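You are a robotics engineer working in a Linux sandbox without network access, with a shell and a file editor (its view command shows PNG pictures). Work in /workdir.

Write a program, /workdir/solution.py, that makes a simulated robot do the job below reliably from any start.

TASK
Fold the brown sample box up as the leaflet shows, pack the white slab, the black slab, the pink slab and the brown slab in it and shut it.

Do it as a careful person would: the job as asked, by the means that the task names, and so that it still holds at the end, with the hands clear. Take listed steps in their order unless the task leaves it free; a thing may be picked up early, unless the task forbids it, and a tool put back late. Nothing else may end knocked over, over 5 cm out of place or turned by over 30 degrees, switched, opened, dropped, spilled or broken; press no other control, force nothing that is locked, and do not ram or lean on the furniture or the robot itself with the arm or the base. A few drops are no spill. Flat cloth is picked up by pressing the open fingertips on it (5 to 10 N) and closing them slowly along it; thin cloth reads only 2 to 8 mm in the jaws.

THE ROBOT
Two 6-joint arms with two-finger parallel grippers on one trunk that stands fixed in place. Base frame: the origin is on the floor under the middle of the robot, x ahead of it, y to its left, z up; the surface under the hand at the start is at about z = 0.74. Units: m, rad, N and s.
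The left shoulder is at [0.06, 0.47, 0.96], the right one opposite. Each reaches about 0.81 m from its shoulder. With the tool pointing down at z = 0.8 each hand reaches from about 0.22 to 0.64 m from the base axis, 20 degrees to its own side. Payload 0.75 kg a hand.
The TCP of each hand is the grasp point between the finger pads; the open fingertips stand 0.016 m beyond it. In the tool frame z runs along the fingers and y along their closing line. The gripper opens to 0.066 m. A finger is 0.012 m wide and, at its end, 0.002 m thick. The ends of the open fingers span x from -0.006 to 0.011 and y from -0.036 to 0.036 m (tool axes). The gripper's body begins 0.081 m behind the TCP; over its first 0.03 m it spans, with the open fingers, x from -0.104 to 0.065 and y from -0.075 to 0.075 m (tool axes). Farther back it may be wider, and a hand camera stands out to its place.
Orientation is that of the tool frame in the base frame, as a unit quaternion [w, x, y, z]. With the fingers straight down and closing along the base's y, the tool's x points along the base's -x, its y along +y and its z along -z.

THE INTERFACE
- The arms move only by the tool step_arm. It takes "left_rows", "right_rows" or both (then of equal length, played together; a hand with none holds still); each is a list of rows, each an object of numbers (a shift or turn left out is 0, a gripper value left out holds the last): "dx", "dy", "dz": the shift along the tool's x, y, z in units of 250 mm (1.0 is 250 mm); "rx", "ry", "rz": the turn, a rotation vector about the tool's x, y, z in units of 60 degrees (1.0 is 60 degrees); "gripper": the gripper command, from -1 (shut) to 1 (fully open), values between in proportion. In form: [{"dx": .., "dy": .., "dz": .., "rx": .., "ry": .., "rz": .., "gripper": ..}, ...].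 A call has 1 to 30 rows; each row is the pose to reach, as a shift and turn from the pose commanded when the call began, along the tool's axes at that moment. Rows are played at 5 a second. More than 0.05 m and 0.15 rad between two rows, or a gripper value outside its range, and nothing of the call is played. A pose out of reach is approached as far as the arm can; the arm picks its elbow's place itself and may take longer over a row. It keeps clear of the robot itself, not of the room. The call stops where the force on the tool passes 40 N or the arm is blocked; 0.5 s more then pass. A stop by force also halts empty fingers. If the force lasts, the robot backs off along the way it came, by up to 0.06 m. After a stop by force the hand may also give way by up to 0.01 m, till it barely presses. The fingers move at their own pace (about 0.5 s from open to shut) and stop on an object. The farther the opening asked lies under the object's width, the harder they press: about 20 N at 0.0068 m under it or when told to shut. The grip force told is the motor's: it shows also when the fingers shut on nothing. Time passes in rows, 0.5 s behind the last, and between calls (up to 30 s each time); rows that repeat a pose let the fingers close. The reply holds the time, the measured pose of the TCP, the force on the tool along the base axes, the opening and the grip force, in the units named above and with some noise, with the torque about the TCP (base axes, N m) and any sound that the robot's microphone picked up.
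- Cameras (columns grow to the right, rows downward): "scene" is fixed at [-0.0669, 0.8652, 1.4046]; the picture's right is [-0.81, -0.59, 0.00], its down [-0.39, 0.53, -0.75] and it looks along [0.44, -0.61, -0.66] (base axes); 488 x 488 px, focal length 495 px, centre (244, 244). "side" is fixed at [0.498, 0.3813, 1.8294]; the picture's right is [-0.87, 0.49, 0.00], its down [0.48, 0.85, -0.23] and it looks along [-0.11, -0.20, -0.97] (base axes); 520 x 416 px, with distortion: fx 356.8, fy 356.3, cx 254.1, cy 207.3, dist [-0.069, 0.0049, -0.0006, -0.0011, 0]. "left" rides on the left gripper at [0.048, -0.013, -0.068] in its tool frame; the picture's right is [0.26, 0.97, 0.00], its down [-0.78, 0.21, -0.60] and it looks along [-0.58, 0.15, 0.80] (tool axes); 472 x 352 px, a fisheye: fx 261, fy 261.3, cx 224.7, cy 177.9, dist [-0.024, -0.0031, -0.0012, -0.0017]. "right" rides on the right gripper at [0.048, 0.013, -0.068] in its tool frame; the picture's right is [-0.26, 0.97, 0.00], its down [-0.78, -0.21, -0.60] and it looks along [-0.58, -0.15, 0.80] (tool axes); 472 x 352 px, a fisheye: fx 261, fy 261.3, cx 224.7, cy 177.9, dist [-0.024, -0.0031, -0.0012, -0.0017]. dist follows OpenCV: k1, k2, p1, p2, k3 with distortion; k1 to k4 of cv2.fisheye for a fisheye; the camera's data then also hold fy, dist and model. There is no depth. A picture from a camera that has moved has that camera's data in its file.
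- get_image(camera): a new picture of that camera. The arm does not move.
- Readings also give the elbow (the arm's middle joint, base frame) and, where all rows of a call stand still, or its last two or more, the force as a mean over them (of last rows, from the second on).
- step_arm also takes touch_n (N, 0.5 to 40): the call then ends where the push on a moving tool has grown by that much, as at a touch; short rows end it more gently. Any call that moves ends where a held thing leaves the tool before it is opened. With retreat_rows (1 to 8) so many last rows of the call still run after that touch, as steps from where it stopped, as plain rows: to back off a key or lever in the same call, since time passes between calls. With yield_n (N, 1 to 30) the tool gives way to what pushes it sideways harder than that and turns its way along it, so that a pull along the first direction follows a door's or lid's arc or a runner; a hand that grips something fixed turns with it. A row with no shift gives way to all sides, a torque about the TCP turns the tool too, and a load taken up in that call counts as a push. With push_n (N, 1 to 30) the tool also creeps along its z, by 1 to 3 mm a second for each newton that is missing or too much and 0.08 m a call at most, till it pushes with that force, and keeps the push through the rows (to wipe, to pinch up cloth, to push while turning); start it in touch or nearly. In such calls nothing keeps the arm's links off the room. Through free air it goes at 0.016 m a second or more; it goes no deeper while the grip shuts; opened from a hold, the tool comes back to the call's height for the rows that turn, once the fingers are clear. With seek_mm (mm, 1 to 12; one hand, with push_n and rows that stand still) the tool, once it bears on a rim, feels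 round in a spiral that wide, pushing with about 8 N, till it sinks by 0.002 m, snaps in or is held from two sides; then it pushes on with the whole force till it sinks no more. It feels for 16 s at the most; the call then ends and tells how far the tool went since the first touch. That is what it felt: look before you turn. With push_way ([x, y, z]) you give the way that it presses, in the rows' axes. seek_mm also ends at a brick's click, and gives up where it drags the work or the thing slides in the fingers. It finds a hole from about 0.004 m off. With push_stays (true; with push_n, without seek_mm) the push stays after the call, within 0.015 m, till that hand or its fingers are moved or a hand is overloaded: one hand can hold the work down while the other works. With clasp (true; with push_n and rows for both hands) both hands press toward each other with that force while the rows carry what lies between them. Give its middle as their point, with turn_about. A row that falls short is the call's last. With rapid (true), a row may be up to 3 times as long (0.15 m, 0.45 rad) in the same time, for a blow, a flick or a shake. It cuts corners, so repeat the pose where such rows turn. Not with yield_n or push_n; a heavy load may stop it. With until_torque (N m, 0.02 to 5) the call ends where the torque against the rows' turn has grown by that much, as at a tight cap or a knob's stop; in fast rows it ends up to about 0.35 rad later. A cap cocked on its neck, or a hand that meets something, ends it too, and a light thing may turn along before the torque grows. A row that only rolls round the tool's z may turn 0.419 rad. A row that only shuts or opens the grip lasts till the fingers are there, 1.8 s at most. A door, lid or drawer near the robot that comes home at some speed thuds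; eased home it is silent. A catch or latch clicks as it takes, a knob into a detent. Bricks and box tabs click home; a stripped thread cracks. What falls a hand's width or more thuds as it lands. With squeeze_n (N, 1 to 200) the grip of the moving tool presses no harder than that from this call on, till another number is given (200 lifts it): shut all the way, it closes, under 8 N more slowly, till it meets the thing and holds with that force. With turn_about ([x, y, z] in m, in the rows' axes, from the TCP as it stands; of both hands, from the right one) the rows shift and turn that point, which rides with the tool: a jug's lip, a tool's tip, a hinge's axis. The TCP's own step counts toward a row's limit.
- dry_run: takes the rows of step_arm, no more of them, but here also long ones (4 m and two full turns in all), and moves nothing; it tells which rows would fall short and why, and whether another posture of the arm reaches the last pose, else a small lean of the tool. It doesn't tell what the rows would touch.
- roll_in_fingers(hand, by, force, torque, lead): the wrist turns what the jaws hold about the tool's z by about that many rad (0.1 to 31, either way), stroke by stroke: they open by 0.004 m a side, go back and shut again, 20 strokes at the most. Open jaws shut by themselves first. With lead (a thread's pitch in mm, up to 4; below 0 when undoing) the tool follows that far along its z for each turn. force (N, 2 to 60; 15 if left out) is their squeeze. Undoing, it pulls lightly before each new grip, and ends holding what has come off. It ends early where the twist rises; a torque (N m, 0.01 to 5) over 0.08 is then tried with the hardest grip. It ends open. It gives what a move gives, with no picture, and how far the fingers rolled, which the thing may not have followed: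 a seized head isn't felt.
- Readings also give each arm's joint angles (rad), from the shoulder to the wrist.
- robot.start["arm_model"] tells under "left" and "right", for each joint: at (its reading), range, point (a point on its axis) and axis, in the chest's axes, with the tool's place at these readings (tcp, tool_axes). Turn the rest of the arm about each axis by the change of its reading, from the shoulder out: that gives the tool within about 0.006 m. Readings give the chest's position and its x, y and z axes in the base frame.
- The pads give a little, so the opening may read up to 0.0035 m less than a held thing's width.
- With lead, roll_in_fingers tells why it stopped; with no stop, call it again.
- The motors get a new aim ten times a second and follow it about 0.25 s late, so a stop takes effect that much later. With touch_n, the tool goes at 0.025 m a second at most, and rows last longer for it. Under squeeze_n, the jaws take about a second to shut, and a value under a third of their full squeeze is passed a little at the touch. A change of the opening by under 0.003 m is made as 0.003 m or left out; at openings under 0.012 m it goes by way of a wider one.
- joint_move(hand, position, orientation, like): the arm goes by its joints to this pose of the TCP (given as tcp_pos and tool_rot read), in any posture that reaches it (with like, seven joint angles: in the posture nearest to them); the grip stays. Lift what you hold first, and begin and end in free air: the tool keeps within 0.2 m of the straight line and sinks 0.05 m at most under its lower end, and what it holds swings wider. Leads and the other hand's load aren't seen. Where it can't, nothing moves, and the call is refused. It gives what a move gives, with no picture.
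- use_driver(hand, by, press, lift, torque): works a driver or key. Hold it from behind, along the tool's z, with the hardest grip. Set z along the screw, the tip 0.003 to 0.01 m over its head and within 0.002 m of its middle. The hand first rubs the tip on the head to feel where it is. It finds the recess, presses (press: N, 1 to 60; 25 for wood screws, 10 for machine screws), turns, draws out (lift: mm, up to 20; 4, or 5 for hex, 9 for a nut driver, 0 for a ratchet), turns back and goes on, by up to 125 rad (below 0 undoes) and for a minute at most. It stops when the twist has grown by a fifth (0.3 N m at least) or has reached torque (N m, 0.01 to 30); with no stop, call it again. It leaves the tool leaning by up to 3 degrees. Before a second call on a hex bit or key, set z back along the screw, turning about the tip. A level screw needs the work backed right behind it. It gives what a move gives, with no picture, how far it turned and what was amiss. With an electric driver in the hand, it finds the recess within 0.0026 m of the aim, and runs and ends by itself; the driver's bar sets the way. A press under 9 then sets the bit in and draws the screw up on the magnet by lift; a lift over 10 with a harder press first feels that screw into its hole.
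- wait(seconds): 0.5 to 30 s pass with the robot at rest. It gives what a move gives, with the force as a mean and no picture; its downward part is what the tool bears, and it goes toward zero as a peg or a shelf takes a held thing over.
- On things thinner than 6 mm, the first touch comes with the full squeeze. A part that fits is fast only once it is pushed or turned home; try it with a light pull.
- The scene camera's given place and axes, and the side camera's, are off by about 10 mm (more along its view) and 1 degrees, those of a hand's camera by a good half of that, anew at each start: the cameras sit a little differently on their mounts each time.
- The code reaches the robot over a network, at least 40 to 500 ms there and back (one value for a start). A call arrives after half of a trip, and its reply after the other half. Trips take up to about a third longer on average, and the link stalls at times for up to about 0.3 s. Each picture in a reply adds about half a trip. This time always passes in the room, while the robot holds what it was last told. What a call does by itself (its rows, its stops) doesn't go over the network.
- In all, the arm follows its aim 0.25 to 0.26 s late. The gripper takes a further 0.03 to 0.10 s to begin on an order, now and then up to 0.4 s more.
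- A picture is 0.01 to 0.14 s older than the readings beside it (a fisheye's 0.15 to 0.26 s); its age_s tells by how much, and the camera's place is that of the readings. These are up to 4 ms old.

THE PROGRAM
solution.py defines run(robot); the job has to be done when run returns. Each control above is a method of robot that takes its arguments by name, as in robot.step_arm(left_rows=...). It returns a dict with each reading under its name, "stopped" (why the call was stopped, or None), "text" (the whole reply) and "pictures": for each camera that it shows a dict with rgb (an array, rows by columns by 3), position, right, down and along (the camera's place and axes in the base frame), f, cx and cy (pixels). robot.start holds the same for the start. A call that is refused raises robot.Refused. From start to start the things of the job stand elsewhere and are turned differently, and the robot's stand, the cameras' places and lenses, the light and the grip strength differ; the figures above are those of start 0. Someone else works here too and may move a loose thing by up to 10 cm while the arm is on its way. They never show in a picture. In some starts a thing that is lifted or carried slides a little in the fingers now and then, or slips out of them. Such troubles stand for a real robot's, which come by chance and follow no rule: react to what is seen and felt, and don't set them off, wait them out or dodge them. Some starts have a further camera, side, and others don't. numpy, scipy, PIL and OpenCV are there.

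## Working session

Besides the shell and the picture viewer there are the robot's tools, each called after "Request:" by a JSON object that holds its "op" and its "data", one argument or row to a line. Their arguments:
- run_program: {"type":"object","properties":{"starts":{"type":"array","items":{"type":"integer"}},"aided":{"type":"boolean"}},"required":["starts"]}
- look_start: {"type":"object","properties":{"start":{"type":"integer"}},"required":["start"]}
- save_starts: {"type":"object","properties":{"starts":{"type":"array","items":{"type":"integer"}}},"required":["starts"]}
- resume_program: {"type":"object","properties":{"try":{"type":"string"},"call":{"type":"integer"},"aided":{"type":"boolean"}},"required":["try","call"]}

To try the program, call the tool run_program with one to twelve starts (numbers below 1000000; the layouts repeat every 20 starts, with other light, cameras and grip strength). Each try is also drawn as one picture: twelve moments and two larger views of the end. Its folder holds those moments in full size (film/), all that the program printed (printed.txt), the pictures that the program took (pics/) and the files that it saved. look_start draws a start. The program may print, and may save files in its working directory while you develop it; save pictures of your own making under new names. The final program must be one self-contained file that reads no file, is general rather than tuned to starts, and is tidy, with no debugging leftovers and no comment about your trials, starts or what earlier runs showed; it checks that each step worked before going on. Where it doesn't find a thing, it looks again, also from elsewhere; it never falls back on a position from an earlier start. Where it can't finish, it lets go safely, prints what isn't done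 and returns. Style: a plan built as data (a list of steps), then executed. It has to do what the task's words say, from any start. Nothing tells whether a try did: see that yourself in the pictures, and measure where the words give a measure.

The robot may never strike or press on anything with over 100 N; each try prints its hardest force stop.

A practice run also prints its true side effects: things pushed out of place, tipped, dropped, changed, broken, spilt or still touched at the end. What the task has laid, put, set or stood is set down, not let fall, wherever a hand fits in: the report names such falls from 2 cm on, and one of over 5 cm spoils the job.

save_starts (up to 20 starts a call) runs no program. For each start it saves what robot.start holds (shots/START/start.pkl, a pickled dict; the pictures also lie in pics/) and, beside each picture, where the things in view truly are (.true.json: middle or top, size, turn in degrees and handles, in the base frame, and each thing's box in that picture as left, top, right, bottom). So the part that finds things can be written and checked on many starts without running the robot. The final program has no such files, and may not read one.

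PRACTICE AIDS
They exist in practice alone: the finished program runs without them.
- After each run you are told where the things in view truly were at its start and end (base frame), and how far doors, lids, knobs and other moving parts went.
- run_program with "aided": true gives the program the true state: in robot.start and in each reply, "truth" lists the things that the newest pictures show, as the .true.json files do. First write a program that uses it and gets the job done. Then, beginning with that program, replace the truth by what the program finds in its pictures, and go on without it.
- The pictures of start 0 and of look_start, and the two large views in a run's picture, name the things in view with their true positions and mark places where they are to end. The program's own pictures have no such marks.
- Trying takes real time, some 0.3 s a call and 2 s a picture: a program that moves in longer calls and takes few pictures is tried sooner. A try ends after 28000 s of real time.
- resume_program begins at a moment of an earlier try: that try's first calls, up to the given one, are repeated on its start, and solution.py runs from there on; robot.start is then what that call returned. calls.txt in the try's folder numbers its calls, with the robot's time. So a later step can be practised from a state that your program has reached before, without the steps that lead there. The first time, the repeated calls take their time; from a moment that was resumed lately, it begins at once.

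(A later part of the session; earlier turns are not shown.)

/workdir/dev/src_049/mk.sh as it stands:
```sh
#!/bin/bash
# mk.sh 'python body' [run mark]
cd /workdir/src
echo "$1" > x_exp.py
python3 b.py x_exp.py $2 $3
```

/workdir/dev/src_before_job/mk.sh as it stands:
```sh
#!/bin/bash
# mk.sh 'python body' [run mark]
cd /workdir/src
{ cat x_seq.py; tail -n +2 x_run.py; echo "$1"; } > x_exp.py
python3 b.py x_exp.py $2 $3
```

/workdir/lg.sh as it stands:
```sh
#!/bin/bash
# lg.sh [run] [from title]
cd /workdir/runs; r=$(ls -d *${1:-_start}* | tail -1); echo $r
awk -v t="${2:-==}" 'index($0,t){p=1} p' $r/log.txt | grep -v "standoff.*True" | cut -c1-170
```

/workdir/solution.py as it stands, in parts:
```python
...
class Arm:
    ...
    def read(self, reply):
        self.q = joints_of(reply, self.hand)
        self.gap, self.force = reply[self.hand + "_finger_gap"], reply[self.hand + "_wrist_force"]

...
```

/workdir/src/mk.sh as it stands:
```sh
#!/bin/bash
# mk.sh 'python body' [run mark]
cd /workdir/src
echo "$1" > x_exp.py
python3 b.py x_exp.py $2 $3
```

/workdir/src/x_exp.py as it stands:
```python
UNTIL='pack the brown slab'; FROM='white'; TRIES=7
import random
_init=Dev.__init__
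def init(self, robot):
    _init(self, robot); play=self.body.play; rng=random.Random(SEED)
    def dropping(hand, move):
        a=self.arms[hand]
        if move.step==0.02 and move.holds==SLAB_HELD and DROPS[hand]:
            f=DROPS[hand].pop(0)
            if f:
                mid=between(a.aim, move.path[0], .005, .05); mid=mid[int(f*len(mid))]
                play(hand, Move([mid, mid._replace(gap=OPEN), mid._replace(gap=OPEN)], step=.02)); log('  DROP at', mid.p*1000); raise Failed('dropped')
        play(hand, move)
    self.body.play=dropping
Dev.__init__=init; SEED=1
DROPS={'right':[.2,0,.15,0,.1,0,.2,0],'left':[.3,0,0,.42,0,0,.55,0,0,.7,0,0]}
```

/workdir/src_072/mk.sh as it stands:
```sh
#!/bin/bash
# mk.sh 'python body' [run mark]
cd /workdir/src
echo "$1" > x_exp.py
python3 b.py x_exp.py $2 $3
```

Request:
{"op": "resume_program", "data": {
  "try": "070_start13",
  "call": 641,
  "aided": true
}}

```text
start 13: the program ran to its end; ended at 2150 s after 543 calls; force stops 0; side effects: none; picture: runs/073_start13/film.png
truly, at the start (base frame, m): brown sample box middle [0.404, 0.228, 0.741], turned -4.0 degrees; white slab middle [0.453, -0.253, 0.759], turned 37.0 degrees; brown sample box inside top [0.404, 0.229, 0.743], turned -4.0 degrees; black slab middle [0.527, -0.202, 0.759], turned 32.0 degrees; pink slab middle [0.393, -0.166, 0.759], turned 34.0 degrees; brown slab middle [0.468, -0.115, 0.759], turned 39.0 degrees; brown sample box left front ear middle [0.278, 0.114, 0.741], turned to -0.0 degrees (shut 90.0, open 0.0); brown sample box front wall middle [0.395, 0.106, 0.741], turned to -0.0 degrees (shut 90.0, open 0.0); brown sample box wall top middle [0.393, 0.077, 0.741], turned to -0.0 degrees (shut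 90.0, open 0.0); brown sample box inner wall middle [0.391, 0.048, 0.741], turned to 0.0 degrees (shut 90.0, open 0.0); brown sample box left side middle [0.287, 0.236, 0.741], turned to 0.0 degrees (shut 90.0, open 0.0); brown sample box right front ear middle [0.512, 0.097, 0.741], turned to -0.0 degrees (shut 90.0, open 0.0); brown sample box right side middle [0.521, 0.219, 0.741], turned to 0.0 degrees (shut 90.0, open 0.0); brown sample box left back ear middle [0.296, 0.358, 0.741], turned to 0.0 degrees (shut 90.0, open 0.0); brown sample box back wall middle [0.413, 0.349, 0.741], turned to -0.0 degrees (shut 90.0, open 0.0); sample job board middle [0.461, -0.184, 0.744], turned 35.0 degrees
truly, at the end (base frame, m): brown sample box middle [0.378, 0.248, 0.741], turned 1.0 degrees; white slab middle [0.416, 0.292, 0.753], turned 180.0 degrees; brown sample box inside top [0.377, 0.25, 0.743], turned 1.0 degrees; black slab middle [0.34, 0.293, 0.753], turned 1.0 degrees; pink slab middle [0.414, 0.214, 0.753], turned 1.0 degrees; brown slab middle [0.342, 0.213, 0.753], turned 1.0 degrees; brown sample box wall top middle [0.38, 0.155, 0.793], turned to 90.0 degrees (shut 90.0, open 0.0); brown sample box left front ear middle [0.317, 0.153, 0.767], turned to 89.6 degrees (shut 90.0, open 0.0); brown sample box inner wall middle [0.38, 0.158, 0.767], turned to 89.2 degrees (shut 90.0, open 0.0); brown sample box left side middle [0.286, 0.246, 0.767], turned to 89.2 degrees (shut 90.0, open 0.0); brown sample box front wall middle [0.38, 0.151, 0.767], turned to 89.4 degrees (shut 90.0, open 0.0); brown sample box right front ear middle [0.442, 0.156, 0.767], turned to 89.6 degrees (shut 90.0, open 0.0); brown sample box right side middle [0.469, 0.25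, 0.767], turned to 89.2 degrees (shut 90.0, open 0.0); brown sample box left back ear middle [0.312, 0.341, 0.767], turned to 87.5 degrees (shut 90.0, open 0.0); brown sample box right back ear middle [0.439, 0.346, 0.767], turned to 82.8 degrees (shut 90.0, open 0.0); brown sample box back wall middle [0.375, 0.368, 0.752], turned to 24.1 degrees (shut 90.0, open 0.0)
truly, parts that move: brown sample box left front ear turns from 90 (shut) to 0 (open) degrees: -0 at the start, -1.3 to 161.4 on the way, 89.6 at the end; brown sample box front wall turns from 90 (shut) to 0 (open) degrees: -0 at the start, -0 to 98.4 on the way, 89.4 at the end; brown sample box wall top turns from 90 (shut) to 0 (open) degrees: -0 at the start, -0 to 96.7 on the way, 90 at the end; brown sample box inner wall turns from 90 (shut) to 0 (open) degrees: 0 at the start, 0 to 107.6 on the way, 89.2 at the end; brown sample box left side turns from 90 (shut) to 0 (open) degrees: 0 at the start, 0 to 90.3 on the way, 89.2 at the end; brown sample box right front ear turns from 90 (shut) to 0 (open) degrees: -0 at the start, -3.1 to 161.2 on the way, 89.6 at the end; brown sample box right side turns from 90 (shut) to 0 (open) degrees: 0 at the start, 0 to 124.9 on the way, 89.2 at the end; brown sample box left back ear turns from 90 (shut) to 0 (open) degrees: 0 at the start, -1.7 to 161.5 on the way, 87.5 at the end
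Trouble at 'fetch the white slab': @677 dropped
Trouble at 'pack the white slab': @738 dropped
Trouble at 'fetch the black slab': @829 dropped
Trouble at 'pack the black slab': @890 dropped
Trouble at 'fetch the pink slab': @951 dropped
Trouble at 'fetch the brown slab': @1038 dropped
Trouble at 'pack the brown slab': @1099 dropped
Trouble at 'pack the brown slab': @1158 ow 5 (left hand): the held thing left the tool; the commanded pose is now the measured one
DONE 1184 calls 813 s
```

```bash
cd /workdir; ./lg.sh 073_start13 | grep -v "survey#\|^  \. " | sed 's/| box.*//' | head -90
```

```text
073_start13
== fetch the white slab (mark 641, 0 s)
  see#2 right white est [ 457.2 -253.   762.6   36.2   -0.     0. ] true [ 453. -253.  759.] y37 t0 q1.00 
  DROP at [ 429.5 -188.4  804.4]
  seek#3 white est [ 437.3 -212.8  773.7   28.8   17.5   -0.4] true [ 435. -214.  770.] y29 t19 
  FAILED dropped
== fetch the white slab (mark 677, 55 s)
  see#5 right white est [ 438.4 -214.4  773.3   29.3   17.5   -0.4] true [ 435. -214.  770.] y29 t19 q0.80 
  see#6 right white est [312.3  81.5 755.9 179.9  -0.    0. ] true [309.  77. 750.] y-180 t0 q1.00 
== pack the white slab (mark 704, 102 s)
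  see#8 left white est [302.2  75.7 751.  179.7   0.   -0. ] true [309.  77. 750.] y-180 t0 q1.00 
  DROP at [336.4 144.4 831. ]
  seek#9 white est [318.1  74.4 754.1 -14.2  11.8   3.1] true [326.  77. 750.] y164 t180 
  FAILED dropped
== fetch the white slab (mark 738, 149 s)
  see#11 left white est [319.8  72.4 752.3 -16.8  11.8   3.1] true [326.  77. 750.] y164 t180 q1.00 
  see#12 left white est [314.5  77.5 748.2  -0.5   0.   -0. ] true [320.  83. 752.] y-180 t177 q0.93 
== pack the white slab (mark 767, 195 s)
  see#14 left white est [314.4  79.9 749.7  -0.3   0.   -0. ] true [320.  83. 752.] y-180 t177 q1.00 
  see#15 left white est [413.9 288.  752.9  -0.3   0.   -0. ] true [418. 293. 753.] y-179 t180 q1.00 
== fetch the black slab (mark 793, 236 s)
  see#17 right black est [ 530.6 -202.8  761.9   31.3   -0.     0. ] true [ 527. -202.  759.] y32 t0 q1.00 
  DROP at [ 499.2 -163.6  804.4]
  seek#18 black est [ 504.5 -167.6  759.8   29.7   -0.     0. ] true [ 497. -172.  759.] y30 t0 
  FAILED dropped
== fetch the black slab (mark 829, 285 s)
  see#20 right black est [ 501.8 -172.7  762.1   30.4   -0.     0. ] true [ 497. -172.  759.] y30 t0 q1.00 
  see#21 right black est [312.7  61.8 750.6   6.1   0.   -0. ] true [310.  60. 750.] y6 t0 q1.00 
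== pack the black slab (mark 856, 327 s)
  see#23 left black est [304.3  54.5 744.8   5.1   0.    0. ] true [310.  60. 750.] y6 t0 q1.00 
  DROP at [319.9 153.7 831. ]
  seek#24 black est [312.5 150.3 801.4   2.4   0.    0. ] true [317. 154. 804.] y4 t1 
  FAILED dropped
== pack the black slab (mark 890, 374 s)
  see#26 left black est [311.9 150.5 799.9   2.8   0.    0. ] true [317. 154. 804.] y4 t1 q1.00 
  see#27 left black est [335.8 288.5 749.8   0.4   0.   -0. ] true [340. 293. 753.] y1 t0 q1.00 
== fetch the pink slab (mark 915, 412 s)
  see#29 right pink est [ 397.1 -165.1  762.1   33.3   -0.     0. ] true [ 393. -166.  759.] y34 t0 q1.00 
  DROP at [ 389.5 -140.7  804.4]
  seek#30 pink est [ 388.8 -139.2  761.4   29.4   -0.    -0. ] true [ 385. -142.  759.] y30 t0 
  FAILED dropped
== fetch the pink slab (mark 951, 458 s)
  see#32 right pink est [ 388.8 -140.9  761.8   29.5   -0.    -0. ] true [ 385. -142.  759.] y30 t0 q1.00 
  see#33 right pink est [312.9  80.  753.7   0.1  -0.    0. ] true [310.  77. 750.] y0 t0 q1.00 
== pack the pink slab (mark 980, 501 s)
  see#35 left pink est [303.5  72.7 747.9  -0.8   0.   -0. ] true [310.  77. 750.] y0 t0 q1.00 
  see#36 left pink est [408.8 209.3 752.8   0.3   0.    0. ] true [414. 214. 753.] y1 t0 q1.00 
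== fetch the brown slab (mark 1005, 542 s)
  see#38 right brown est [ 468.8 -108.5  760.5   34.3   -0.     0. ] true [ 465. -108.  759.] y34 t0 q1.00 
  DROP at [436.3 -71.  804.4]
  seek#39 brown est [441.1 -69.8 760.6  26.9  -0.    0. ] true [436. -74. 759.] y27 t0 
  FAILED dropped
== fetch the brown slab (mark 1038, 591 s)
  see#41 right brown est [439.5 -73.1 761.   27.1  -0.    0. ] true [436. -74. 759.] y27 t0 q1.00 
  see#42 right brown est [310.3  79.  752.3  -0.1  -0.    0. ] true [308.  77. 750.] y0 t0 q1.00 
== pack the brown slab (mark 1068, 637 s)
  see#44 left brown est [302.   72.2 746.3  -0.7   0.    0. ] true [308.  77. 750.] y0 t0 q1.00 
  DROP at [321.3 144.7 831. ]
  seek#45 brown est [241.   85.7 749.8 -89.2  -0.    0. ] true [247.  88. 750.] y-88 t180 
  FAILED dropped
== fetch the brown slab (mark 1099, 683 s)
  see#47 left brown est [241.9  85.7 748.5 -88.8  -0.    0. ] true [247.  88. 750.] y-88 t180 q1.00 
  see#48 left brown est [312.8  78.5 748.6  -0.3  -0.   -0. ] true [319.  81. 750.] y0 t180 q1.00 
== pack the brown slab (mark 1128, 728 s)
  see#50 left brown est [313.6  77.5 746.7  -0.5  -0.    0. ] true [319.  81. 750.] y0 t180 q1.00 
  STOP@1145 stopped in row 5 (left hand): the held thing left the tool; the commanded pose is now the measured one
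  seek#51 brown est [316.8  77.2 745.1   0.2   0.   -0. ] true [322.  81. 750.] y1 t180 
  FAILED stopped in row 5 (left hand): the held thing left the tool; the commanded pose is now the measured one
== pack the brown slab (mark 1158, 771 s)
  see#53 left brown est [316.1  76.9 746.2   0.3   0.   -0. ] true [322.  81. 750.] y1 t180 q1.00 
  see#54 left brown est [337.  209.9 752.7   0.2   0.   -0. ] true [342. 213. 753.] y1 t180 q1.00 
end 
```

```bash
cd /workdir
df -h /workdir | tail -1; du -sh runs; cd src; grep -n "def locate_slab\|def lay_lid_back\|def can_shut\|def set_out" *.py; ./mk.sh "TRIES=4"; python3 -c "import ast;ast.parse(open('/workdir/solution.py').read())"; tail -3 ../solution.py
```

```text
/dev/vda        252G  4.5G   77G   6% /
3.0G	runs
b_motion.py:241:    def set_out(self, hand, row):
d_vision.py:310:    def locate_slab(self, views, name, near):
f_scripts.py:317:def lay_lid_back(box, s, place):
h_job.py:282:    def can_shut(self):
    pickle.dump(W.joint_log, open('joints.pkl', 'wb')); W.picture('scene'); W.say('end'); print('%d calls %.0f s' % (W.spy.n, time.time() - W.t0))
UNTIL = FROM = None
TRIES=4
```

Request:
{"op": "run_program", "data": {
  "starts": [1,3,5,6,8,9,10,12,14,15,16,17],
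  "aided": true
}}

```text
start 1: the program ran to its end; ended at 854 s after 493 calls; force stops 3, the hardest at 41 N; side effects: none; picture: runs/074_start1/film.png
truly, at the start (base frame, m): brown sample box middle [0.377, 0.18, 0.741], turned 2.0 degrees; white slab middle [0.346, -0.196, 0.759], turned 1.0 degrees; brown sample box inside top [0.377, 0.182, 0.743], turned 2.0 degrees; black slab middle [0.436, -0.198, 0.759], turned -4.0 degrees; pink slab middle [0.348, -0.091, 0.759], turned -2.0 degrees; brown slab middle [0.438, -0.093, 0.759], turned 3.0 degrees; brown sample box left side middle [0.26, 0.177, 0.741], turned to 0.0 degrees (shut 90.0, open 0.0); brown sample box front wall middle [0.38, 0.058, 0.741], turned to -0.0 degrees (shut 90.0, open 0.0); sample job board middle [0.392, -0.145, 0.744], turned -1.0 degrees; brown sample box left front ear middle [0.263, 0.055, 0.741], turned to -0.0 degrees (shut 90.0, open 0.0); brown sample box wall top middle [0.381, 0.029, 0.741], turned to -0.0 degrees (shut 90.0, open 0.0); brown sample box inner wall middle [0.382, 0.001, 0.741], turned to 0.0 degrees (shut 90.0, open 0.0); brown sample box right side middle [0.494, 0.184, 0.741], turned to 0.0 degrees (shut 90.0, open 0.0); brown sample box right front ear middle [0.497, 0.061, 0.741], turned to -0.0 degrees (shut 90.0, open 0.0); brown sample box back wall middle [0.373, 0.303, 0.741], turned to -0.0 degrees (shut 90.0, open 0.0); brown sample box left back ear middle [0.257, 0.299, 0.741], turned to 0.0 degrees (shut 90.0, open 0.0)
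truly, at the end (base frame, m): brown sample box middle [0.363, 0.394, 0.742], turned -2.0 degrees; white slab middle [0.346, -0.196, 0.759], turned 1.0 degrees; brown sample box inside top [0.363, 0.396, 0.743], turned -2.0 degrees; black slab middle [0.436, -0.198, 0.759], turned -4.0 degrees; pink slab middle [0.348, -0.091, 0.759], turned -2.0 degrees; brown slab middle [0.438, -0.093, 0.759], turned 3.0 degrees; brown sample box inner wall middle [0.358, 0.281, 0.809], turned to 55.1 degrees (shut 90.0, open 0.0); brown sample box right front ear middle [0.43, 0.295, 0.774], turned to 83.2 degrees (shut 90.0, open 0.0); brown sample box wall top middle [0.358, 0.267, 0.786], turned to 18.9 degrees (shut 90.0, open 0.0); brown sample box front wall middle [0.358, 0.283, 0.762], turned to 54.2 degrees (shut 90.0, open 0.0); brown sample box right side middle [0.461, 0.39, 0.766], turned to 73.7 degrees (shut 90.0, open 0.0); brown sample box left front ear middle [0.288, 0.299, 0.774], turned to 80.8 degrees (shut 90.0, open 0.0); brown sample box right back ear middle [0.438, 0.49, 0.774], turned to 78.5 degrees (shut 90.0, open 0.0); brown sample box left side middle [0.264, 0.398, 0.766], turned to 72.9 degrees (shut 90.0, open 0.0); brown sample box left back ear middle [0.295, 0.494, 0.774], turned to 81.8 degrees (shut 90.0, open 0.0); brown sample box back wall middle [0.367, 0.516, 0.742], turned to -0.0 degrees (shut 90.0, open 0.0)
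truly, parts that move: brown sample box left side turns from 90 (shut) to 0 (open) degrees: 0 at the start, 0 to 88 on the way, 72.9 at the end; brown sample box front wall turns from 90 (shut) to 0 (open) degrees: -0 at the start, -0 to 100.6 on the way, 54.2 at the end; brown sample box left front ear turns from 90 (shut) to 0 (open) degrees: -0 at the start, -1.3 to 158.3 on the way, 80.8 at the end; brown sample box wall top turns from 90 (shut) to 0 (open) degrees: -0 at the start, -0.1 to 61.6 on the way, 18.9 at the end; brown sample box inner wall turns from 90 (shut) to 0 (open) degrees: 0 at the start, 0 to 119.1 on the way, 55.1 at the end; brown sample box right side turns from 90 (shut) to 0 (open) degrees: 0 at the start, 0 to 124.1 on the way, 73.7 at the end; brown sample box right front ear turns from 90 (shut) to 0 (open) degrees: -0 at the start, -4 to 161.3 on the way, 83.2 at the end; brown sample box back wall turns from 90 (shut) to 0 (open) degrees: -0 at the start, -2.6 to 1.8 on the way, -0 at the end
Trouble at 'fold the inner wall down': @423 at 40 N (the readings are from after the stop); the commanded pose is now the measured one
Trouble at 'fold the inner wall down': @467 at 40 N (the readings are from after the stop); the commanded pose is now the measured one
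Trouble at 'fold the inner wall down': @492 at 41 N (the readings are from after the stop); the commanded pose is now the measured one
STOPPED could not fold the inner wall down
493 calls 1137 s

start 3: the program ran to its end; ended at 917 s after 533 calls; force stops 2, the hardest at 45 N; side effects: none; picture: runs/074_start3/film.png
truly, at the start (base frame, m): brown sample box middle [0.413, 0.29, 0.741], turned 6.0 degrees; white slab middle [0.481, -0.088, 0.759], turned -40.0 degrees; brown sample box inside top [0.413, 0.292, 0.743], turned 6.0 degrees; black slab middle [0.548, -0.148, 0.759], turned -45.0 degrees; pink slab middle [0.551, -0.009, 0.759], turned -43.0 degrees; brown slab middle [0.618, -0.069, 0.759], turned -38.0 degrees; sage tin lid middle [0.43, -0.83, 0.933], turned 180.0 degrees; sage paint tin middle [0.43, -0.83, 0.865], turned 180.0 degrees; brown sample box right side middle [0.53, 0.302, 0.741], turned to 0.0 degrees (shut 90.0, open 0.0); brown sample box back wall middle [0.401, 0.412, 0.741], turned to -0.0 degrees (shut 90.0, open 0.0); brown sample box right back ear middle [0.518, 0.423, 0.741], turned to 0.0 degrees (shut 90.0, open 0.0); brown sample box front wall middle [0.425, 0.169, 0.741], turned to -0.0 degrees (shut 90.0, open 0.0); brown sample box left side middle [0.296, 0.279, 0.741], turned to 0.0 degrees (shut 90.0, open 0.0); brown sample box right front ear middle [0.541, 0.18, 0.741], turned to -0.0 degrees (shut 90.0, open 0.0); brown sample box left back ear middle [0.285, 0.4, 0.741], turned to 0.0 degrees (shut 90.0, open 0.0); brown sample box wall top middle [0.428, 0.14, 0.741], turned to -0.0 degrees (shut 90.0, open 0.0)
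truly, at the end (base frame, m): brown sample box middle [0.365, 0.386, 0.742], turned -2.0 degrees; white slab middle [0.481, -0.088, 0.759], turned -40.0 degrees; brown sample box inside top [0.365, 0.388, 0.743], turned -2.0 degrees; black slab middle [0.548, -0.148, 0.759], turned -45.0 degrees; pink slab middle [0.551, -0.009, 0.759], turned -43.0 degrees; brown slab middle [0.618, -0.069, 0.759], turned -38.0 degrees; brown sample box inner wall middle [0.362, 0.273, 0.809], turned to 52.8 degrees (shut 90.0, open 0.0); brown sample box right front ear middle [0.433, 0.286, 0.774], turned to 81.3 degrees (shut 90.0, open 0.0); brown sample box wall top middle [0.361, 0.258, 0.786], turned to 22.5 degrees (shut 90.0, open 0.0); brown sample box front wall middle [0.362, 0.274, 0.762], turned to 53.3 degrees (shut 90.0, open 0.0); brown sample box right side middle [0.464, 0.383, 0.766], turned to 74.2 degrees (shut 90.0, open 0.0); brown sample box left front ear middle [0.29, 0.291, 0.775], turned to 81.0 degrees (shut 90.0, open 0.0); brown sample box left side middle [0.266, 0.389, 0.766], turned to 71.1 degrees (shut 90.0, open 0.0); brown sample box right back ear middle [0.44, 0.483, 0.774], turned to 78.5 degrees (shut 90.0, open 0.0); brown sample box left back ear middle [0.295, 0.484, 0.775], turned to 85.7 degrees (shut 90.0, open 0.0); brown sample box back wall middle [0.369, 0.508, 0.741], turned to -0.0 degrees (shut 90.0, open 0.0)
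truly, parts that move: brown sample box right side turns from 90 (shut) to 0 (open) degrees: 0 at the start, 0 to 124.4 on the way, 74.2 at the end; brown sample box back wall turns from 90 (shut) to 0 (open) degrees: -0 at the start, -3.6 to 1.6 on the way, -0 at the end; brown sample box right back ear turns from 90 (shut) to 0 (open) degrees: 0 at the start, -1.3 to 157.2 on the way, 78.5 at the end; brown sample box front wall turns from 90 (shut) to 0 (open) degrees: -0 at the start, -0 to 100.2 on the way, 53.3 at the end; brown sample box left side turns from 90 (shut) to 0 (open) degrees: 0 at the start, 0 to 88.3 on the way, 71.1 at the end; brown sample box right front ear turns from 90 (shut) to 0 (open) degrees: -0 at the start, -1.3 to 158.5 on the way, 81.3 at the end; brown sample box left back ear turns from 90 (shut) to 0 (open) degrees: 0 at the start, -2.8 to 161 on the way, 85.7 at the end; brown sample box wall top turns from 90 (shut) to 0 (open) degrees: -0 at the start, -0 to 60.6 on the way, 22.5 at the end
Trouble at 'lift the far side': @44 the left hand's jaws stand at 0.0 mm
Trouble at 'fold the inner wall down': @460 at 44 N (the readings are from after the stop); the commanded pose is now the measured one
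Trouble at 'fold the inner wall down': @532 at 45 N (the readings are from after the stop); the commanded pose is now the measured one
STOPPED could not fold the inner wall down
533 calls 1205 s

start 5: the program ran to its end; ended at 1501 s after 935 calls; force stops 0; side effects: none; picture: runs/074_start5/film.png
truly, at the start (base frame, m): brown sample box middle [0.466, 0.305, 0.741], turned 33.0 degrees; white slab middle [0.469, -0.196, 0.759], turned 67.0 degrees; brown sample box inside top [0.465, 0.307, 0.743], turned 33.0 degrees; black slab middle [0.507, -0.115, 0.759], turned 62.0 degrees; pink slab middle [0.374, -0.152, 0.759], turned 64.0 degrees; brown slab middle [0.412, -0.07, 0.759], turned 69.0 degrees; sample job board middle [0.441, -0.134, 0.744], turned 65.0 degrees; brown sample box left side middle [0.368, 0.242, 0.741], turned to 0.0 degrees (shut 90.0, open 0.0); brown sample box left front ear middle [0.434, 0.139, 0.741], turned to -0.0 degrees (shut 90.0, open 0.0); brown sample box left back ear middle [0.302, 0.344, 0.741], turned to 0.0 degrees (shut 90.0, open 0.0); brown sample box front wall middle [0.532, 0.202, 0.741], turned to -0.0 degrees (shut 90.0, open 0.0); brown sample box wall top middle [0.548, 0.178, 0.741], turned to -0.0 degrees (shut 90.0, open 0.0); brown sample box back wall middle [0.4, 0.408, 0.741], turned to -0.0 degrees (shut 90.0, open 0.0); brown sample box inner wall middle [0.563, 0.154, 0.741], turned to 0.0 degrees (shut 90.0, open 0.0); brown sample box right side middle [0.565, 0.369, 0.741], turned to 0.0 degrees (shut 90.0, open 0.0); brown sample box right front ear middle [0.631, 0.266, 0.741], turned to -0.0 degrees (shut 90.0, open 0.0)
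truly, at the end (base frame, m): brown sample box middle [0.38, 0.251, 0.741], turned 0.0 degrees; white slab middle [0.416, 0.295, 0.753], turned 0.0 degrees; black slab middle [0.344, 0.293, 0.753], turned 0.0 degrees; pink slab middle [0.414, 0.214, 0.753], turned 0.0 degrees; brown slab middle [0.345, 0.214, 0.753], turned 0.0 degrees; brown sample box wall top middle [0.38, 0.157, 0.793], turned to 89.3 degrees (shut 90.0, open 0.0); brown sample box right front ear middle [0.442, 0.157, 0.767], turned to 89.6 degrees (shut 90.0, open 0.0); brown sample box right lid wing middle [0.466, 0.255, 0.769], turned to 90.9 degrees (shut 90.0, open 0.0); brown sample box right side middle [0.471, 0.251, 0.767], turned to 89.6 degrees (shut 90.0, open 0.0); brown sample box lid middle [0.38, 0.258, 0.789], turned to 94.4 degrees (shut 90.0, open 0.0); brown sample box inner wall middle [0.38, 0.161, 0.767], turned to 89.9 degrees (shut 90.0, open 0.0); brown sample box front wall middle [0.38, 0.154, 0.767], turned to 89.4 degrees (shut 90.0, open 0.0); brown sample box lid flap middle [0.38, 0.166, 0.765], turned to 85.4 degrees (shut 90.0, open 0.0); brown sample box right back ear middle [0.442, 0.344, 0.767], turned to 89.6 degrees (shut 90.0, open 0.0); brown sample box left front ear middle [0.317, 0.157, 0.767], turned to 89.6 degrees (shut 90.0, open 0.0); brown sample box back wall middle [0.379, 0.348, 0.767], turned to 87.7 degrees (shut 90.0, open 0.0)
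truly, parts that move: brown sample box left side turns from 90 (shut) to 0 (open) degrees: 0 at the start, 0 to 91.5 on the way, 89.6 at the end; brown sample box left front ear turns from 90 (shut) to 0 (open) degrees: -0 at the start, -1.2 to 161 on the way, 89.6 at the end; brown sample box left back ear turns from 90 (shut) to 0 (open) degrees: 0 at the start, -3.5 to 161.3 on the way, 89.6 at the end; brown sample box front wall turns from 90 (shut) to 0 (open) degrees: -0 at the start, -0 to 100.3 on the way, 89.4 at the end; brown sample box wall top turns from 90 (shut) to 0 (open) degrees: -0 at the start, -0 to 97.2 on the way, 89.3 at the end; brown sample box back wall turns from 90 (shut) to 0 (open) degrees: -0 at the start, -2.7 to 87.7 on the way, 87.7 at the end; brown sample box inner wall turns from 90 (shut) to 0 (open) degrees: 0 at the start, 0 to 108.9 on the way, 89.9 at the end; brown sample box right side turns from 90 (shut) to 0 (open) degrees: 0 at the start, 0 to 118.6 on the way, 89.6 at the end
Trouble at 'lift the far side': @73 the left hand's jaws stand at 0.0 mm
Trouble at 'lift the far side': @96 the left hand's jaws stand at 0.0 mm
Trouble at 'lift the far side': @119 the left hand's jaws stand at 0.0 mm
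DONE 935 calls 1810 s

start 6: the program ran to its end; ended at 1475 s after 945 calls; force stops 2, the hardest at 48 N; side effects: none; picture: runs/074_start6/film.png
truly, at the start (base frame, m): brown sample box middle [0.363, 0.173, 0.741], turned 17.0 degrees; white slab middle [0.341, -0.235, 0.759], turned 2.0 degrees; brown sample box inside top [0.362, 0.175, 0.743], turned 17.0 degrees; black slab middle [0.431, -0.235, 0.759], turned -3.0 degrees; pink slab middle [0.341, -0.13, 0.759], turned -1.0 degrees; brown slab middle [0.431, -0.13, 0.759], turned 4.0 degrees; sample job board middle [0.386, -0.183, 0.744], turned 0.0 degrees; brown sample box left side middle [0.251, 0.139, 0.741], turned to 0.0 degrees (shut 90.0, open 0.0); brown sample box inner wall middle [0.415, 0.001, 0.741], turned to 0.0 degrees (shut 90.0, open 0.0); brown sample box left front ear middle [0.287, 0.022, 0.741], turned to -0.0 degrees (shut 90.0, open 0.0); brown sample box wall top middle [0.407, 0.029, 0.741], turned to -0.0 degrees (shut 90.0, open 0.0); brown sample box front wall middle [0.398, 0.056, 0.741], turned to -0.0 degrees (shut 90.0, open 0.0); brown sample box left back ear middle [0.215, 0.255, 0.741], turned to 0.0 degrees (shut 90.0, open 0.0); brown sample box back wall middle [0.327, 0.29, 0.741], turned to -0.0 degrees (shut 90.0, open 0.0); brown sample box right side middle [0.475, 0.208, 0.741], turned to -0.0 degrees (shut 90.0, open 0.0); brown sample box right front ear middle [0.51, 0.09, 0.741], turned to -0.0 degrees (shut 90.0, open 0.0)
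truly, at the end (base frame, m): brown sample box middle [0.367, 0.239, 0.741], turned -1.0 degrees; white slab middle [0.404, 0.286, 0.753], turned -1.0 degrees; brown sample box inside top [0.367, 0.241, 0.743], turned -1.0 degrees; black slab middle [0.331, 0.287, 0.753], turned -1.0 degrees; pink slab middle [0.402, 0.202, 0.753], turned 0.0 degrees; brown slab middle [0.331, 0.199, 0.753], turned -1.0 degrees; brown sample box wall top middle [0.366, 0.145, 0.793], turned to 88.7 degrees (shut 90.0, open 0.0); brown sample box right front ear middle [0.428, 0.145, 0.767], turned to 89.6 degrees (shut 90.0, open 0.0); brown sample box right lid wing middle [0.453, 0.243, 0.769], turned to 92.3 degrees (shut 90.0, open 0.0); brown sample box right side middle [0.458, 0.238, 0.767], turned to 89.6 degrees (shut 90.0, open 0.0); brown sample box lid middle [0.367, 0.246, 0.789], turned to 94.4 degrees (shut 90.0, open 0.0); brown sample box inner wall middle [0.366, 0.149, 0.768], turned to 90.5 degrees (shut 90.0, open 0.0); brown sample box front wall middle [0.366, 0.142, 0.767], turned to 89.4 degrees (shut 90.0, open 0.0); brown sample box lid flap middle [0.366, 0.154, 0.765], turned to 85.4 degrees (shut 90.0, open 0.0); brown sample box right back ear middle [0.431, 0.332, 0.767], turned to 89.6 degrees (shut 90.0, open 0.0); brown sample box left front ear middle [0.303, 0.146, 0.767], turned to 89.6 degrees (shut 90.0, open 0.0)
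truly, parts that move: brown sample box left side turns from 90 (shut) to 0 (open) degrees: 0 at the start, -0.1 to 89.6 on the way, 89.6 at the end; brown sample box inner wall turns from 90 (shut) to 0 (open) degrees: 0 at the start, 0 to 108.6 on the way, 90.5 at the end; brown sample box left front ear turns from 90 (shut) to 0 (open) degrees: -0 at the start, -2 to 160.2 on the way, 89.6 at the end; brown sample box wall top turns from 90 (shut) to 0 (open) degrees: -0 at the start, -0 to 88.8 on the way, 88.7 at the end; brown sample box front wall turns from 90 (shut) to 0 (open) degrees: -0 at the start, -0 to 99.8 on the way, 89.4 at the end; brown sample box left back ear turns from 90 (shut) to 0 (open) degrees: 0 at the start, -1.6 to 160.7 on the way, 89.6 at the end; brown sample box back wall turns from 90 (shut) to 0 (open) degrees: -0 at the start, -2.6 to 87.7 on the way, 87.7 at the end; brown sample box right side turns from 90 (shut) to 0 (open) degrees: -0 at the start, -0 to 124.9 on the way, 89.6 at the end
Trouble at 'lift the near side': @113 at 48 N (the readings are from after the stop); the commanded pose is now the measured one
Trouble at 'lift the near side': @136 the left hand's jaws stand at 0.0 mm
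Trouble at 'lift the near side': @159 at 48 N (the readings are from after the stop); the commanded pose is now the measured one
Trouble at 'pack the brown slab': @884 ow 6 (left hand): the held thing left the tool; the commanded pose is now the measured one
DONE 945 calls 1762 s

start 8: the program ran to its end; ended at 1079 s after 518 calls; force stops 3, the hardest at 43 N; side effects: none; picture: runs/074_start8/film.png
truly, at the start (base frame, m): brown sample box middle [0.35, 0.343, 0.741], turned 21.0 degrees; white slab middle [0.51, -0.096, 0.759], turned 80.0 degrees; brown sample box inside top [0.349, 0.345, 0.743], turned 21.0 degrees; black slab middle [0.529, -0.008, 0.759], turned 75.0 degrees; pink slab middle [0.408, -0.074, 0.759], turned 77.0 degrees; brown slab middle [0.427, 0.014, 0.759], turned 82.0 degrees; brown sample box front wall middle [0.395, 0.229, 0.741], turned to -0.0 degrees (shut 90.0, open 0.0); brown sample box wall top middle [0.405, 0.202, 0.741], turned to -0.0 degrees (shut 90.0, open 0.0); brown sample box inner wall middle [0.415, 0.176, 0.741], turned to 0.0 degrees (shut 90.0, open 0.0); brown sample box left front ear middle [0.286, 0.186, 0.741], turned to -0.0 degrees (shut 90.0, open 0.0); brown sample box left side middle [0.241, 0.3, 0.741], turned to 0.0 degrees (shut 90.0, open 0.0); brown sample box right front ear middle [0.504, 0.272, 0.741], turned to -0.0 degrees (shut 90.0, open 0.0); brown sample box right side middle [0.459, 0.386, 0.741], turned to 0.0 degrees (shut 90.0, open 0.0); sample job board middle [0.469, -0.041, 0.744], turned 78.0 degrees; brown sample box back wall middle [0.306, 0.457, 0.741], turned to -0.0 degrees (shut 90.0, open 0.0); brown sample box left back ear middle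 [0.197, 0.414, 0.741], turned to 0.0 degrees (shut 90.0, open 0.0)
truly, at the end (base frame, m): brown sample box middle [0.366, 0.366, 0.742], turned -2.0 degrees; white slab middle [0.51, -0.096, 0.759], turned 80.0 degrees; brown sample box inside top [0.366, 0.368, 0.743], turned -2.0 degrees; black slab middle [0.529, -0.008, 0.759], turned 75.0 degrees; pink slab middle [0.408, -0.074, 0.759], turned 77.0 degrees; brown slab middle [0.427, 0.014, 0.759], turned 82.0 degrees; brown sample box inner wall middle [0.362, 0.252, 0.811], turned to 43.0 degrees (shut 90.0, open 0.0); brown sample box right front ear middle [0.433, 0.266, 0.774], turned to 82.8 degrees (shut 90.0, open 0.0); brown sample box wall top middle [0.361, 0.239, 0.786], turned to 25.5 degrees (shut 90.0, open 0.0); brown sample box front wall middle [0.362, 0.254, 0.762], turned to 54.3 degrees (shut 90.0, open 0.0); brown sample box right side middle [0.465, 0.362, 0.766], turned to 74.3 degrees (shut 90.0, open 0.0); brown sample box left front ear middle [0.29, 0.272, 0.775], turned to 83.3 degrees (shut 90.0, open 0.0); brown sample box right back ear middle [0.442, 0.461, 0.774], turned to 79.9 degrees (shut 90.0, open 0.0); brown sample box left side middle [0.266, 0.37, 0.766], turned to 70.7 degrees (shut 90.0, open 0.0); box leaflet middle [0.699, 0.341, 0.873], turned -96.0 degrees; brown sample box left back ear middle [0.297, 0.464, 0.775], turned to 87.1 degrees (shut 90.0, open 0.0)
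truly, parts that move: brown sample box front wall turns from 90 (shut) to 0 (open) degrees: -0 at the start, -0 to 101.1 on the way, 54.3 at the end; brown sample box wall top turns from 90 (shut) to 0 (open) degrees: -0 at the start, -0 to 61.4 on the way, 25.5 at the end; brown sample box inner wall turns from 90 (shut) to 0 (open) degrees: 0 at the start, 0 to 120.1 on the way, 43 at the end; brown sample box left front ear turns from 90 (shut) to 0 (open) degrees: -0 at the start, -1.3 to 159.8 on the way, 83.3 at the end; brown sample box left side turns from 90 (shut) to 0 (open) degrees: 0 at the start, 0 to 90.1 on the way, 70.7 at the end; brown sample box right front ear turns from 90 (shut) to 0 (open) degrees: -0 at the start, -3.8 to 159.8 on the way, 82.8 at the end; brown sample box right side turns from 90 (shut) to 0 (open) degrees: 0 at the start, 0 to 124.4 on the way, 74.3 at the end; brown sample box back wall turns from 90 (shut) to 0 (open) degrees: -0 at the start, -2.6 to 1.8 on the way, -0 at the end
Trouble at 'fold the inner wall down': @421 at 43 N (the readings are from after the stop); the commanded pose is now the measured one
Trouble at 'fold the inner wall down': @474 at 40 N (the readings are from after the stop); the commanded pose is now the measured one
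Trouble at 'fold the inner wall down': @517 at 40 N (the readings are from after the stop); the commanded pose is now the measured one
STOPPED could not fold the inner wall down
518 calls 1297 s

start 9: the program ran to its end; ended at 1052 s after 513 calls; force stops 3, the hardest at 40 N; side effects: none; picture: runs/074_start9/film.png
truly, at the start (base frame, m): brown sample box middle [0.429, 0.303, 0.741], turned 32.0 degrees; white slab middle [0.61, -0.147, 0.759], turned 122.0 degrees; brown sample box inside top [0.428, 0.304, 0.743], turned 32.0 degrees; black slab middle [0.565, -0.069, 0.759], turned 117.0 degrees; pink slab middle [0.519, -0.2, 0.759], turned 119.0 degrees; brown slab middle [0.474, -0.122, 0.759], turned 124.0 degrees; brown sample box left front ear middle [0.393, 0.137, 0.741], turned to -0.0 degrees (shut 90.0, open 0.0); sample job board middle [0.543, -0.134, 0.744], turned 120.0 degrees; brown sample box left side middle [0.329, 0.241, 0.741], turned to 0.0 degrees (shut 90.0, open 0.0); brown sample box front wall middle [0.493, 0.199, 0.741], turned to -0.0 degrees (shut 90.0, open 0.0); brown sample box wall top middle [0.508, 0.174, 0.741], turned to -0.0 degrees (shut 90.0, open 0.0); brown sample box inner wall middle [0.523, 0.15, 0.741], turned to 0.0 degrees (shut 90.0, open 0.0); brown sample box left back ear middle [0.265, 0.345, 0.741], turned to 0.0 degrees (shut 90.0, open 0.0); brown sample box back wall middle [0.364, 0.407, 0.741], turned to -0.0 degrees (shut 90.0, open 0.0); brown sample box right front ear middle [0.592, 0.26, 0.741], turned to -0.0 degrees (shut 90.0, open 0.0); brown sample box right side middle [0.528, 0.364, 0.741], turned to 0.0 degrees (shut 90.0, open 0.0)
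truly, at the end (base frame, m): brown sample box middle [0.364, 0.367, 0.742], turned -3.0 degrees; white slab middle [0.61, -0.147, 0.759], turned 122.0 degrees; brown sample box inside top [0.365, 0.369, 0.743], turned -3.0 degrees; black slab middle [0.565, -0.069, 0.759], turned 117.0 degrees; pink slab middle [0.519, -0.2, 0.759], turned 119.0 degrees; brown slab middle [0.474, -0.122, 0.759], turned 124.0 degrees; brown sample box inner wall middle [0.359, 0.255, 0.81], turned to 46.6 degrees (shut 90.0, open 0.0); brown sample box right front ear middle [0.43, 0.267, 0.774], turned to 82.9 degrees (shut 90.0, open 0.0); brown sample box wall top middle [0.358, 0.24, 0.787], turned to 26.3 degrees (shut 90.0, open 0.0); brown sample box front wall middle [0.359, 0.256, 0.762], turned to 54.5 degrees (shut 90.0, open 0.0); brown sample box right side middle [0.463, 0.362, 0.766], turned to 74.8 degrees (shut 90.0, open 0.0); brown sample box left front ear middle [0.287, 0.274, 0.775], turned to 83.6 degrees (shut 90.0, open 0.0); brown sample box right back ear middle [0.44, 0.46, 0.774], turned to 82.3 degrees (shut 90.0, open 0.0); brown sample box left side middle [0.265, 0.372, 0.766], turned to 70.8 degrees (shut 90.0, open 0.0); brown sample box left back ear middle [0.296, 0.467, 0.775], turned to 83.1 degrees (shut 90.0, open 0.0); brown sample box back wall middle [0.371, 0.489, 0.741], turned to -0.0 degrees (shut 90.0, open 0.0)
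truly, parts that move: brown sample box left front ear turns from 90 (shut) to 0 (open) degrees: -0 at the start, -1.4 to 159.5 on the way, 83.6 at the end; brown sample box left side turns from 90 (shut) to 0 (open) degrees: 0 at the start, 0 to 89.8 on the way, 70.8 at the end; brown sample box front wall turns from 90 (shut) to 0 (open) degrees: -0 at the start, -0 to 100.2 on the way, 54.5 at the end; brown sample box wall top turns from 90 (shut) to 0 (open) degrees: -0 at the start, -0 to 63 on the way, 26.3 at the end; brown sample box inner wall turns from 90 (shut) to 0 (open) degrees: 0 at the start, 0 to 116.8 on the way, 46.6 at the end; brown sample box left back ear turns from 90 (shut) to 0 (open) degrees: 0 at the start, -4 to 161.1 on the way, 83.1 at the end; brown sample box back wall turns from 90 (shut) to 0 (open) degrees: -0 at the start, -2.6 to 2.2 on the way, -0 at the end; brown sample box right front ear turns from 90 (shut) to 0 (open) degrees: -0 at the start, -2.5 to 160 on the way, 82.9 at the end
Trouble at 'fold the inner wall down': @414 at 40 N (the readings are from after the stop); the commanded pose is now the measured one
Trouble at 'fold the inner wall down': @468 at 40 N (the readings are from after the stop); the commanded pose is now the measured one
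Trouble at 'fold the inner wall down': @512 at 40 N (the readings are from after the stop); the commanded pose is now the measured one
STOPPED could not fold the inner wall down
513 calls 1310 s

start 10: the program ran to its end; ended at 1235 s after 647 calls; force stops 3, the hardest at 53 N; side effects: none; picture: runs/074_start10/film.png
truly, at the start (base frame, m): brown sample box middle [0.408, 0.19, 0.741], turned -11.0 degrees; white slab middle [0.507, -0.178, 0.759], turned 114.0 degrees; brown sample box inside top [0.408, 0.192, 0.743], turned -11.0 degrees; black slab middle [0.473, -0.094, 0.759], turned 109.0 degrees; pink slab middle [0.409, -0.217, 0.759], turned 111.0 degrees; brown slab middle [0.376, -0.134, 0.759], turned 116.0 degrees; brown sample box front wall middle [0.384, 0.07, 0.741], turned to -0.0 degrees (shut 90.0, open 0.0); brown sample box left front ear middle [0.269, 0.093, 0.741], turned to -0.0 degrees (shut 90.0, open 0.0); brown sample box wall top middle [0.378, 0.042, 0.741], turned to -0.0 degrees (shut 90.0, open 0.0); brown sample box left side middle [0.293, 0.213, 0.741], turned to 0.0 degrees (shut 90.0, open 0.0); brown sample box inner wall middle [0.373, 0.014, 0.741], turned to -0.0 degrees (shut 90.0, open 0.0); brown sample box right front ear middle [0.499, 0.047, 0.741], turned to -0.0 degrees (shut 90.0, open 0.0); brown sample box right side middle [0.523, 0.167, 0.741], turned to 0.0 degrees (shut 90.0, open 0.0); brown sample box back wall middle [0.432, 0.31, 0.741], turned to -0.0 degrees (shut 90.0, open 0.0); brown sample box left back ear middle [0.317, 0.333, 0.741], turned to 0.0 degrees (shut 90.0, open 0.0); sample job board middle [0.442, -0.156, 0.744], turned 112.0 degrees
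truly, at the end (base frame, m): brown sample box middle [0.376, 0.435, 0.742], turned -2.0 degrees; white slab middle [0.507, -0.178, 0.759], turned 114.0 degrees; brown sample box inside top [0.377, 0.436, 0.743], turned -2.0 degrees; black slab middle [0.473, -0.094, 0.759], turned 109.0 degrees; pink slab middle [0.409, -0.217, 0.759], turned 111.0 degrees; brown slab middle [0.376, -0.134, 0.759], turned 116.0 degrees; brown sample box right front ear middle [0.439, 0.335, 0.771], turned to 82.4 degrees (shut 90.0, open 0.0); brown sample box inner wall middle [0.37, 0.284, 0.786], turned to 20.7 degrees (shut 90.0, open 0.0); brown sample box wall top middle [0.37, 0.287, 0.758], turned to 51.4 degrees (shut 90.0, open 0.0); brown sample box front wall middle [0.371, 0.313, 0.748], turned to 14.7 degrees (shut 90.0, open 0.0); brown sample box right side middle [0.472, 0.43, 0.767], turned to 80.6 degrees (shut 90.0, open 0.0); brown sample box left front ear middle [0.303, 0.34, 0.773], turned to 81.7 degrees (shut 90.0, open 0.0); brown sample box left side middle [0.279, 0.439, 0.766], turned to 75.7 degrees (shut 90.0, open 0.0); brown sample box right back ear middle [0.448, 0.529, 0.771], turned to 80.6 degrees (shut 90.0, open 0.0); brown sample box left back ear middle [0.31, 0.532, 0.773], turned to 87.0 degrees (shut 90.0, open 0.0); brown sample box back wall middle [0.382, 0.557, 0.742], turned to -0.2 degrees (shut 90.0, open 0.0)
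truly, parts that move: brown sample box front wall turns from 90 (shut) to 0 (open) degrees: -0 at the start, -0 to 93.3 on the way, 14.7 at the end; brown sample box left front ear turns from 90 (shut) to 0 (open) degrees: -0 at the start, -2.4 to 158.9 on the way, 81.7 at the end; brown sample box wall top turns from 90 (shut) to 0 (open) degrees: -0 at the start, -0 to 94.3 on the way, 51.4 at the end; brown sample box left side turns from 90 (shut) to 0 (open) degrees: 0 at the start, 0 to 90.8 on the way, 75.7 at the end; brown sample box inner wall turns from 90 (shut) to 0 (open) degrees: -0 at the start, -0 to 41.1 on the way, 20.7 at the end; brown sample box right front ear turns from 90 (shut) to 0 (open) degrees: -0 at the start, -1.6 to 159.9 on the way, 82.4 at the end; brown sample box right side turns from 90 (shut) to 0 (open) degrees: 0 at the start, 0 to 124.3 on the way, 80.6 at the end; brown sample box back wall turns from 90 (shut) to 0 (open) degrees: -0 at the start, -2.6 to 2.1 on the way, -0.2 at the end
Trouble at 'lift the far side': @73 the left hand's jaws stand at 0.0 mm
Trouble at 'lift the far side': @96 the left hand's jaws stand at 0.0 mm
Trouble at 'fold the inner wall down': @465 at 51 N (the readings are from after the stop); the commanded pose is now the measured one
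Trouble at 'fold the inner wall down': @525 at 53 N (the readings are from after the stop); the commanded pose is now the measured one
Trouble at 'fold the inner wall down': @579 at 53 N (the readings are from after the stop); the commanded pose is now the measured one
STOPPED could not fold the inner wall down
647 calls 1534 s

start 12: the program ran to its end; ended at 1060 s after 545 calls; force stops 3, the hardest at 41 N; side effects: none; picture: runs/074_start12/film.png
truly, at the start (base frame, m): brown sample box middle [0.359, 0.355, 0.741], turned -24.0 degrees; white slab middle [0.387, -0.022, 0.759], turned -113.0 degrees; brown sample box inside top [0.36, 0.357, 0.743], turned -24.0 degrees; black slab middle [0.349, -0.104, 0.759], turned -118.0 degrees; pink slab middle [0.482, -0.067, 0.759], turned -116.0 degrees; brown slab middle [0.444, -0.149, 0.759], turned -111.0 degrees; brown sample box right front ear middle [0.415, 0.196, 0.741], turned to -0.0 degrees (shut 90.0, open 0.0); brown sample box right side middle [0.465, 0.307, 0.741], turned to 0.0 degrees (shut 90.0, open 0.0); brown sample box front wall middle [0.308, 0.244, 0.741], turned to -0.0 degrees (shut 90.0, open 0.0); brown sample box wall top middle [0.296, 0.218, 0.741], turned to -0.0 degrees (shut 90.0, open 0.0); brown sample box inner wall middle [0.285, 0.192, 0.741], turned to 0.0 degrees (shut 90.0, open 0.0); brown sample box right back ear middle [0.516, 0.418, 0.741], turned to 0.0 degrees (shut 90.0, open 0.0); sample job board middle [0.415, -0.085, 0.744], turned -115.0 degrees; brown sample box back wall middle [0.409, 0.467, 0.741], turned to -0.0 degrees (shut 90.0, open 0.0); brown sample box left front ear middle [0.202, 0.292, 0.741], turned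 to -0.0 degrees (shut 90.0, open 0.0); brown sample box left side middle [0.252, 0.404, 0.741], turned to 0.0 degrees (shut 90.0, open 0.0)
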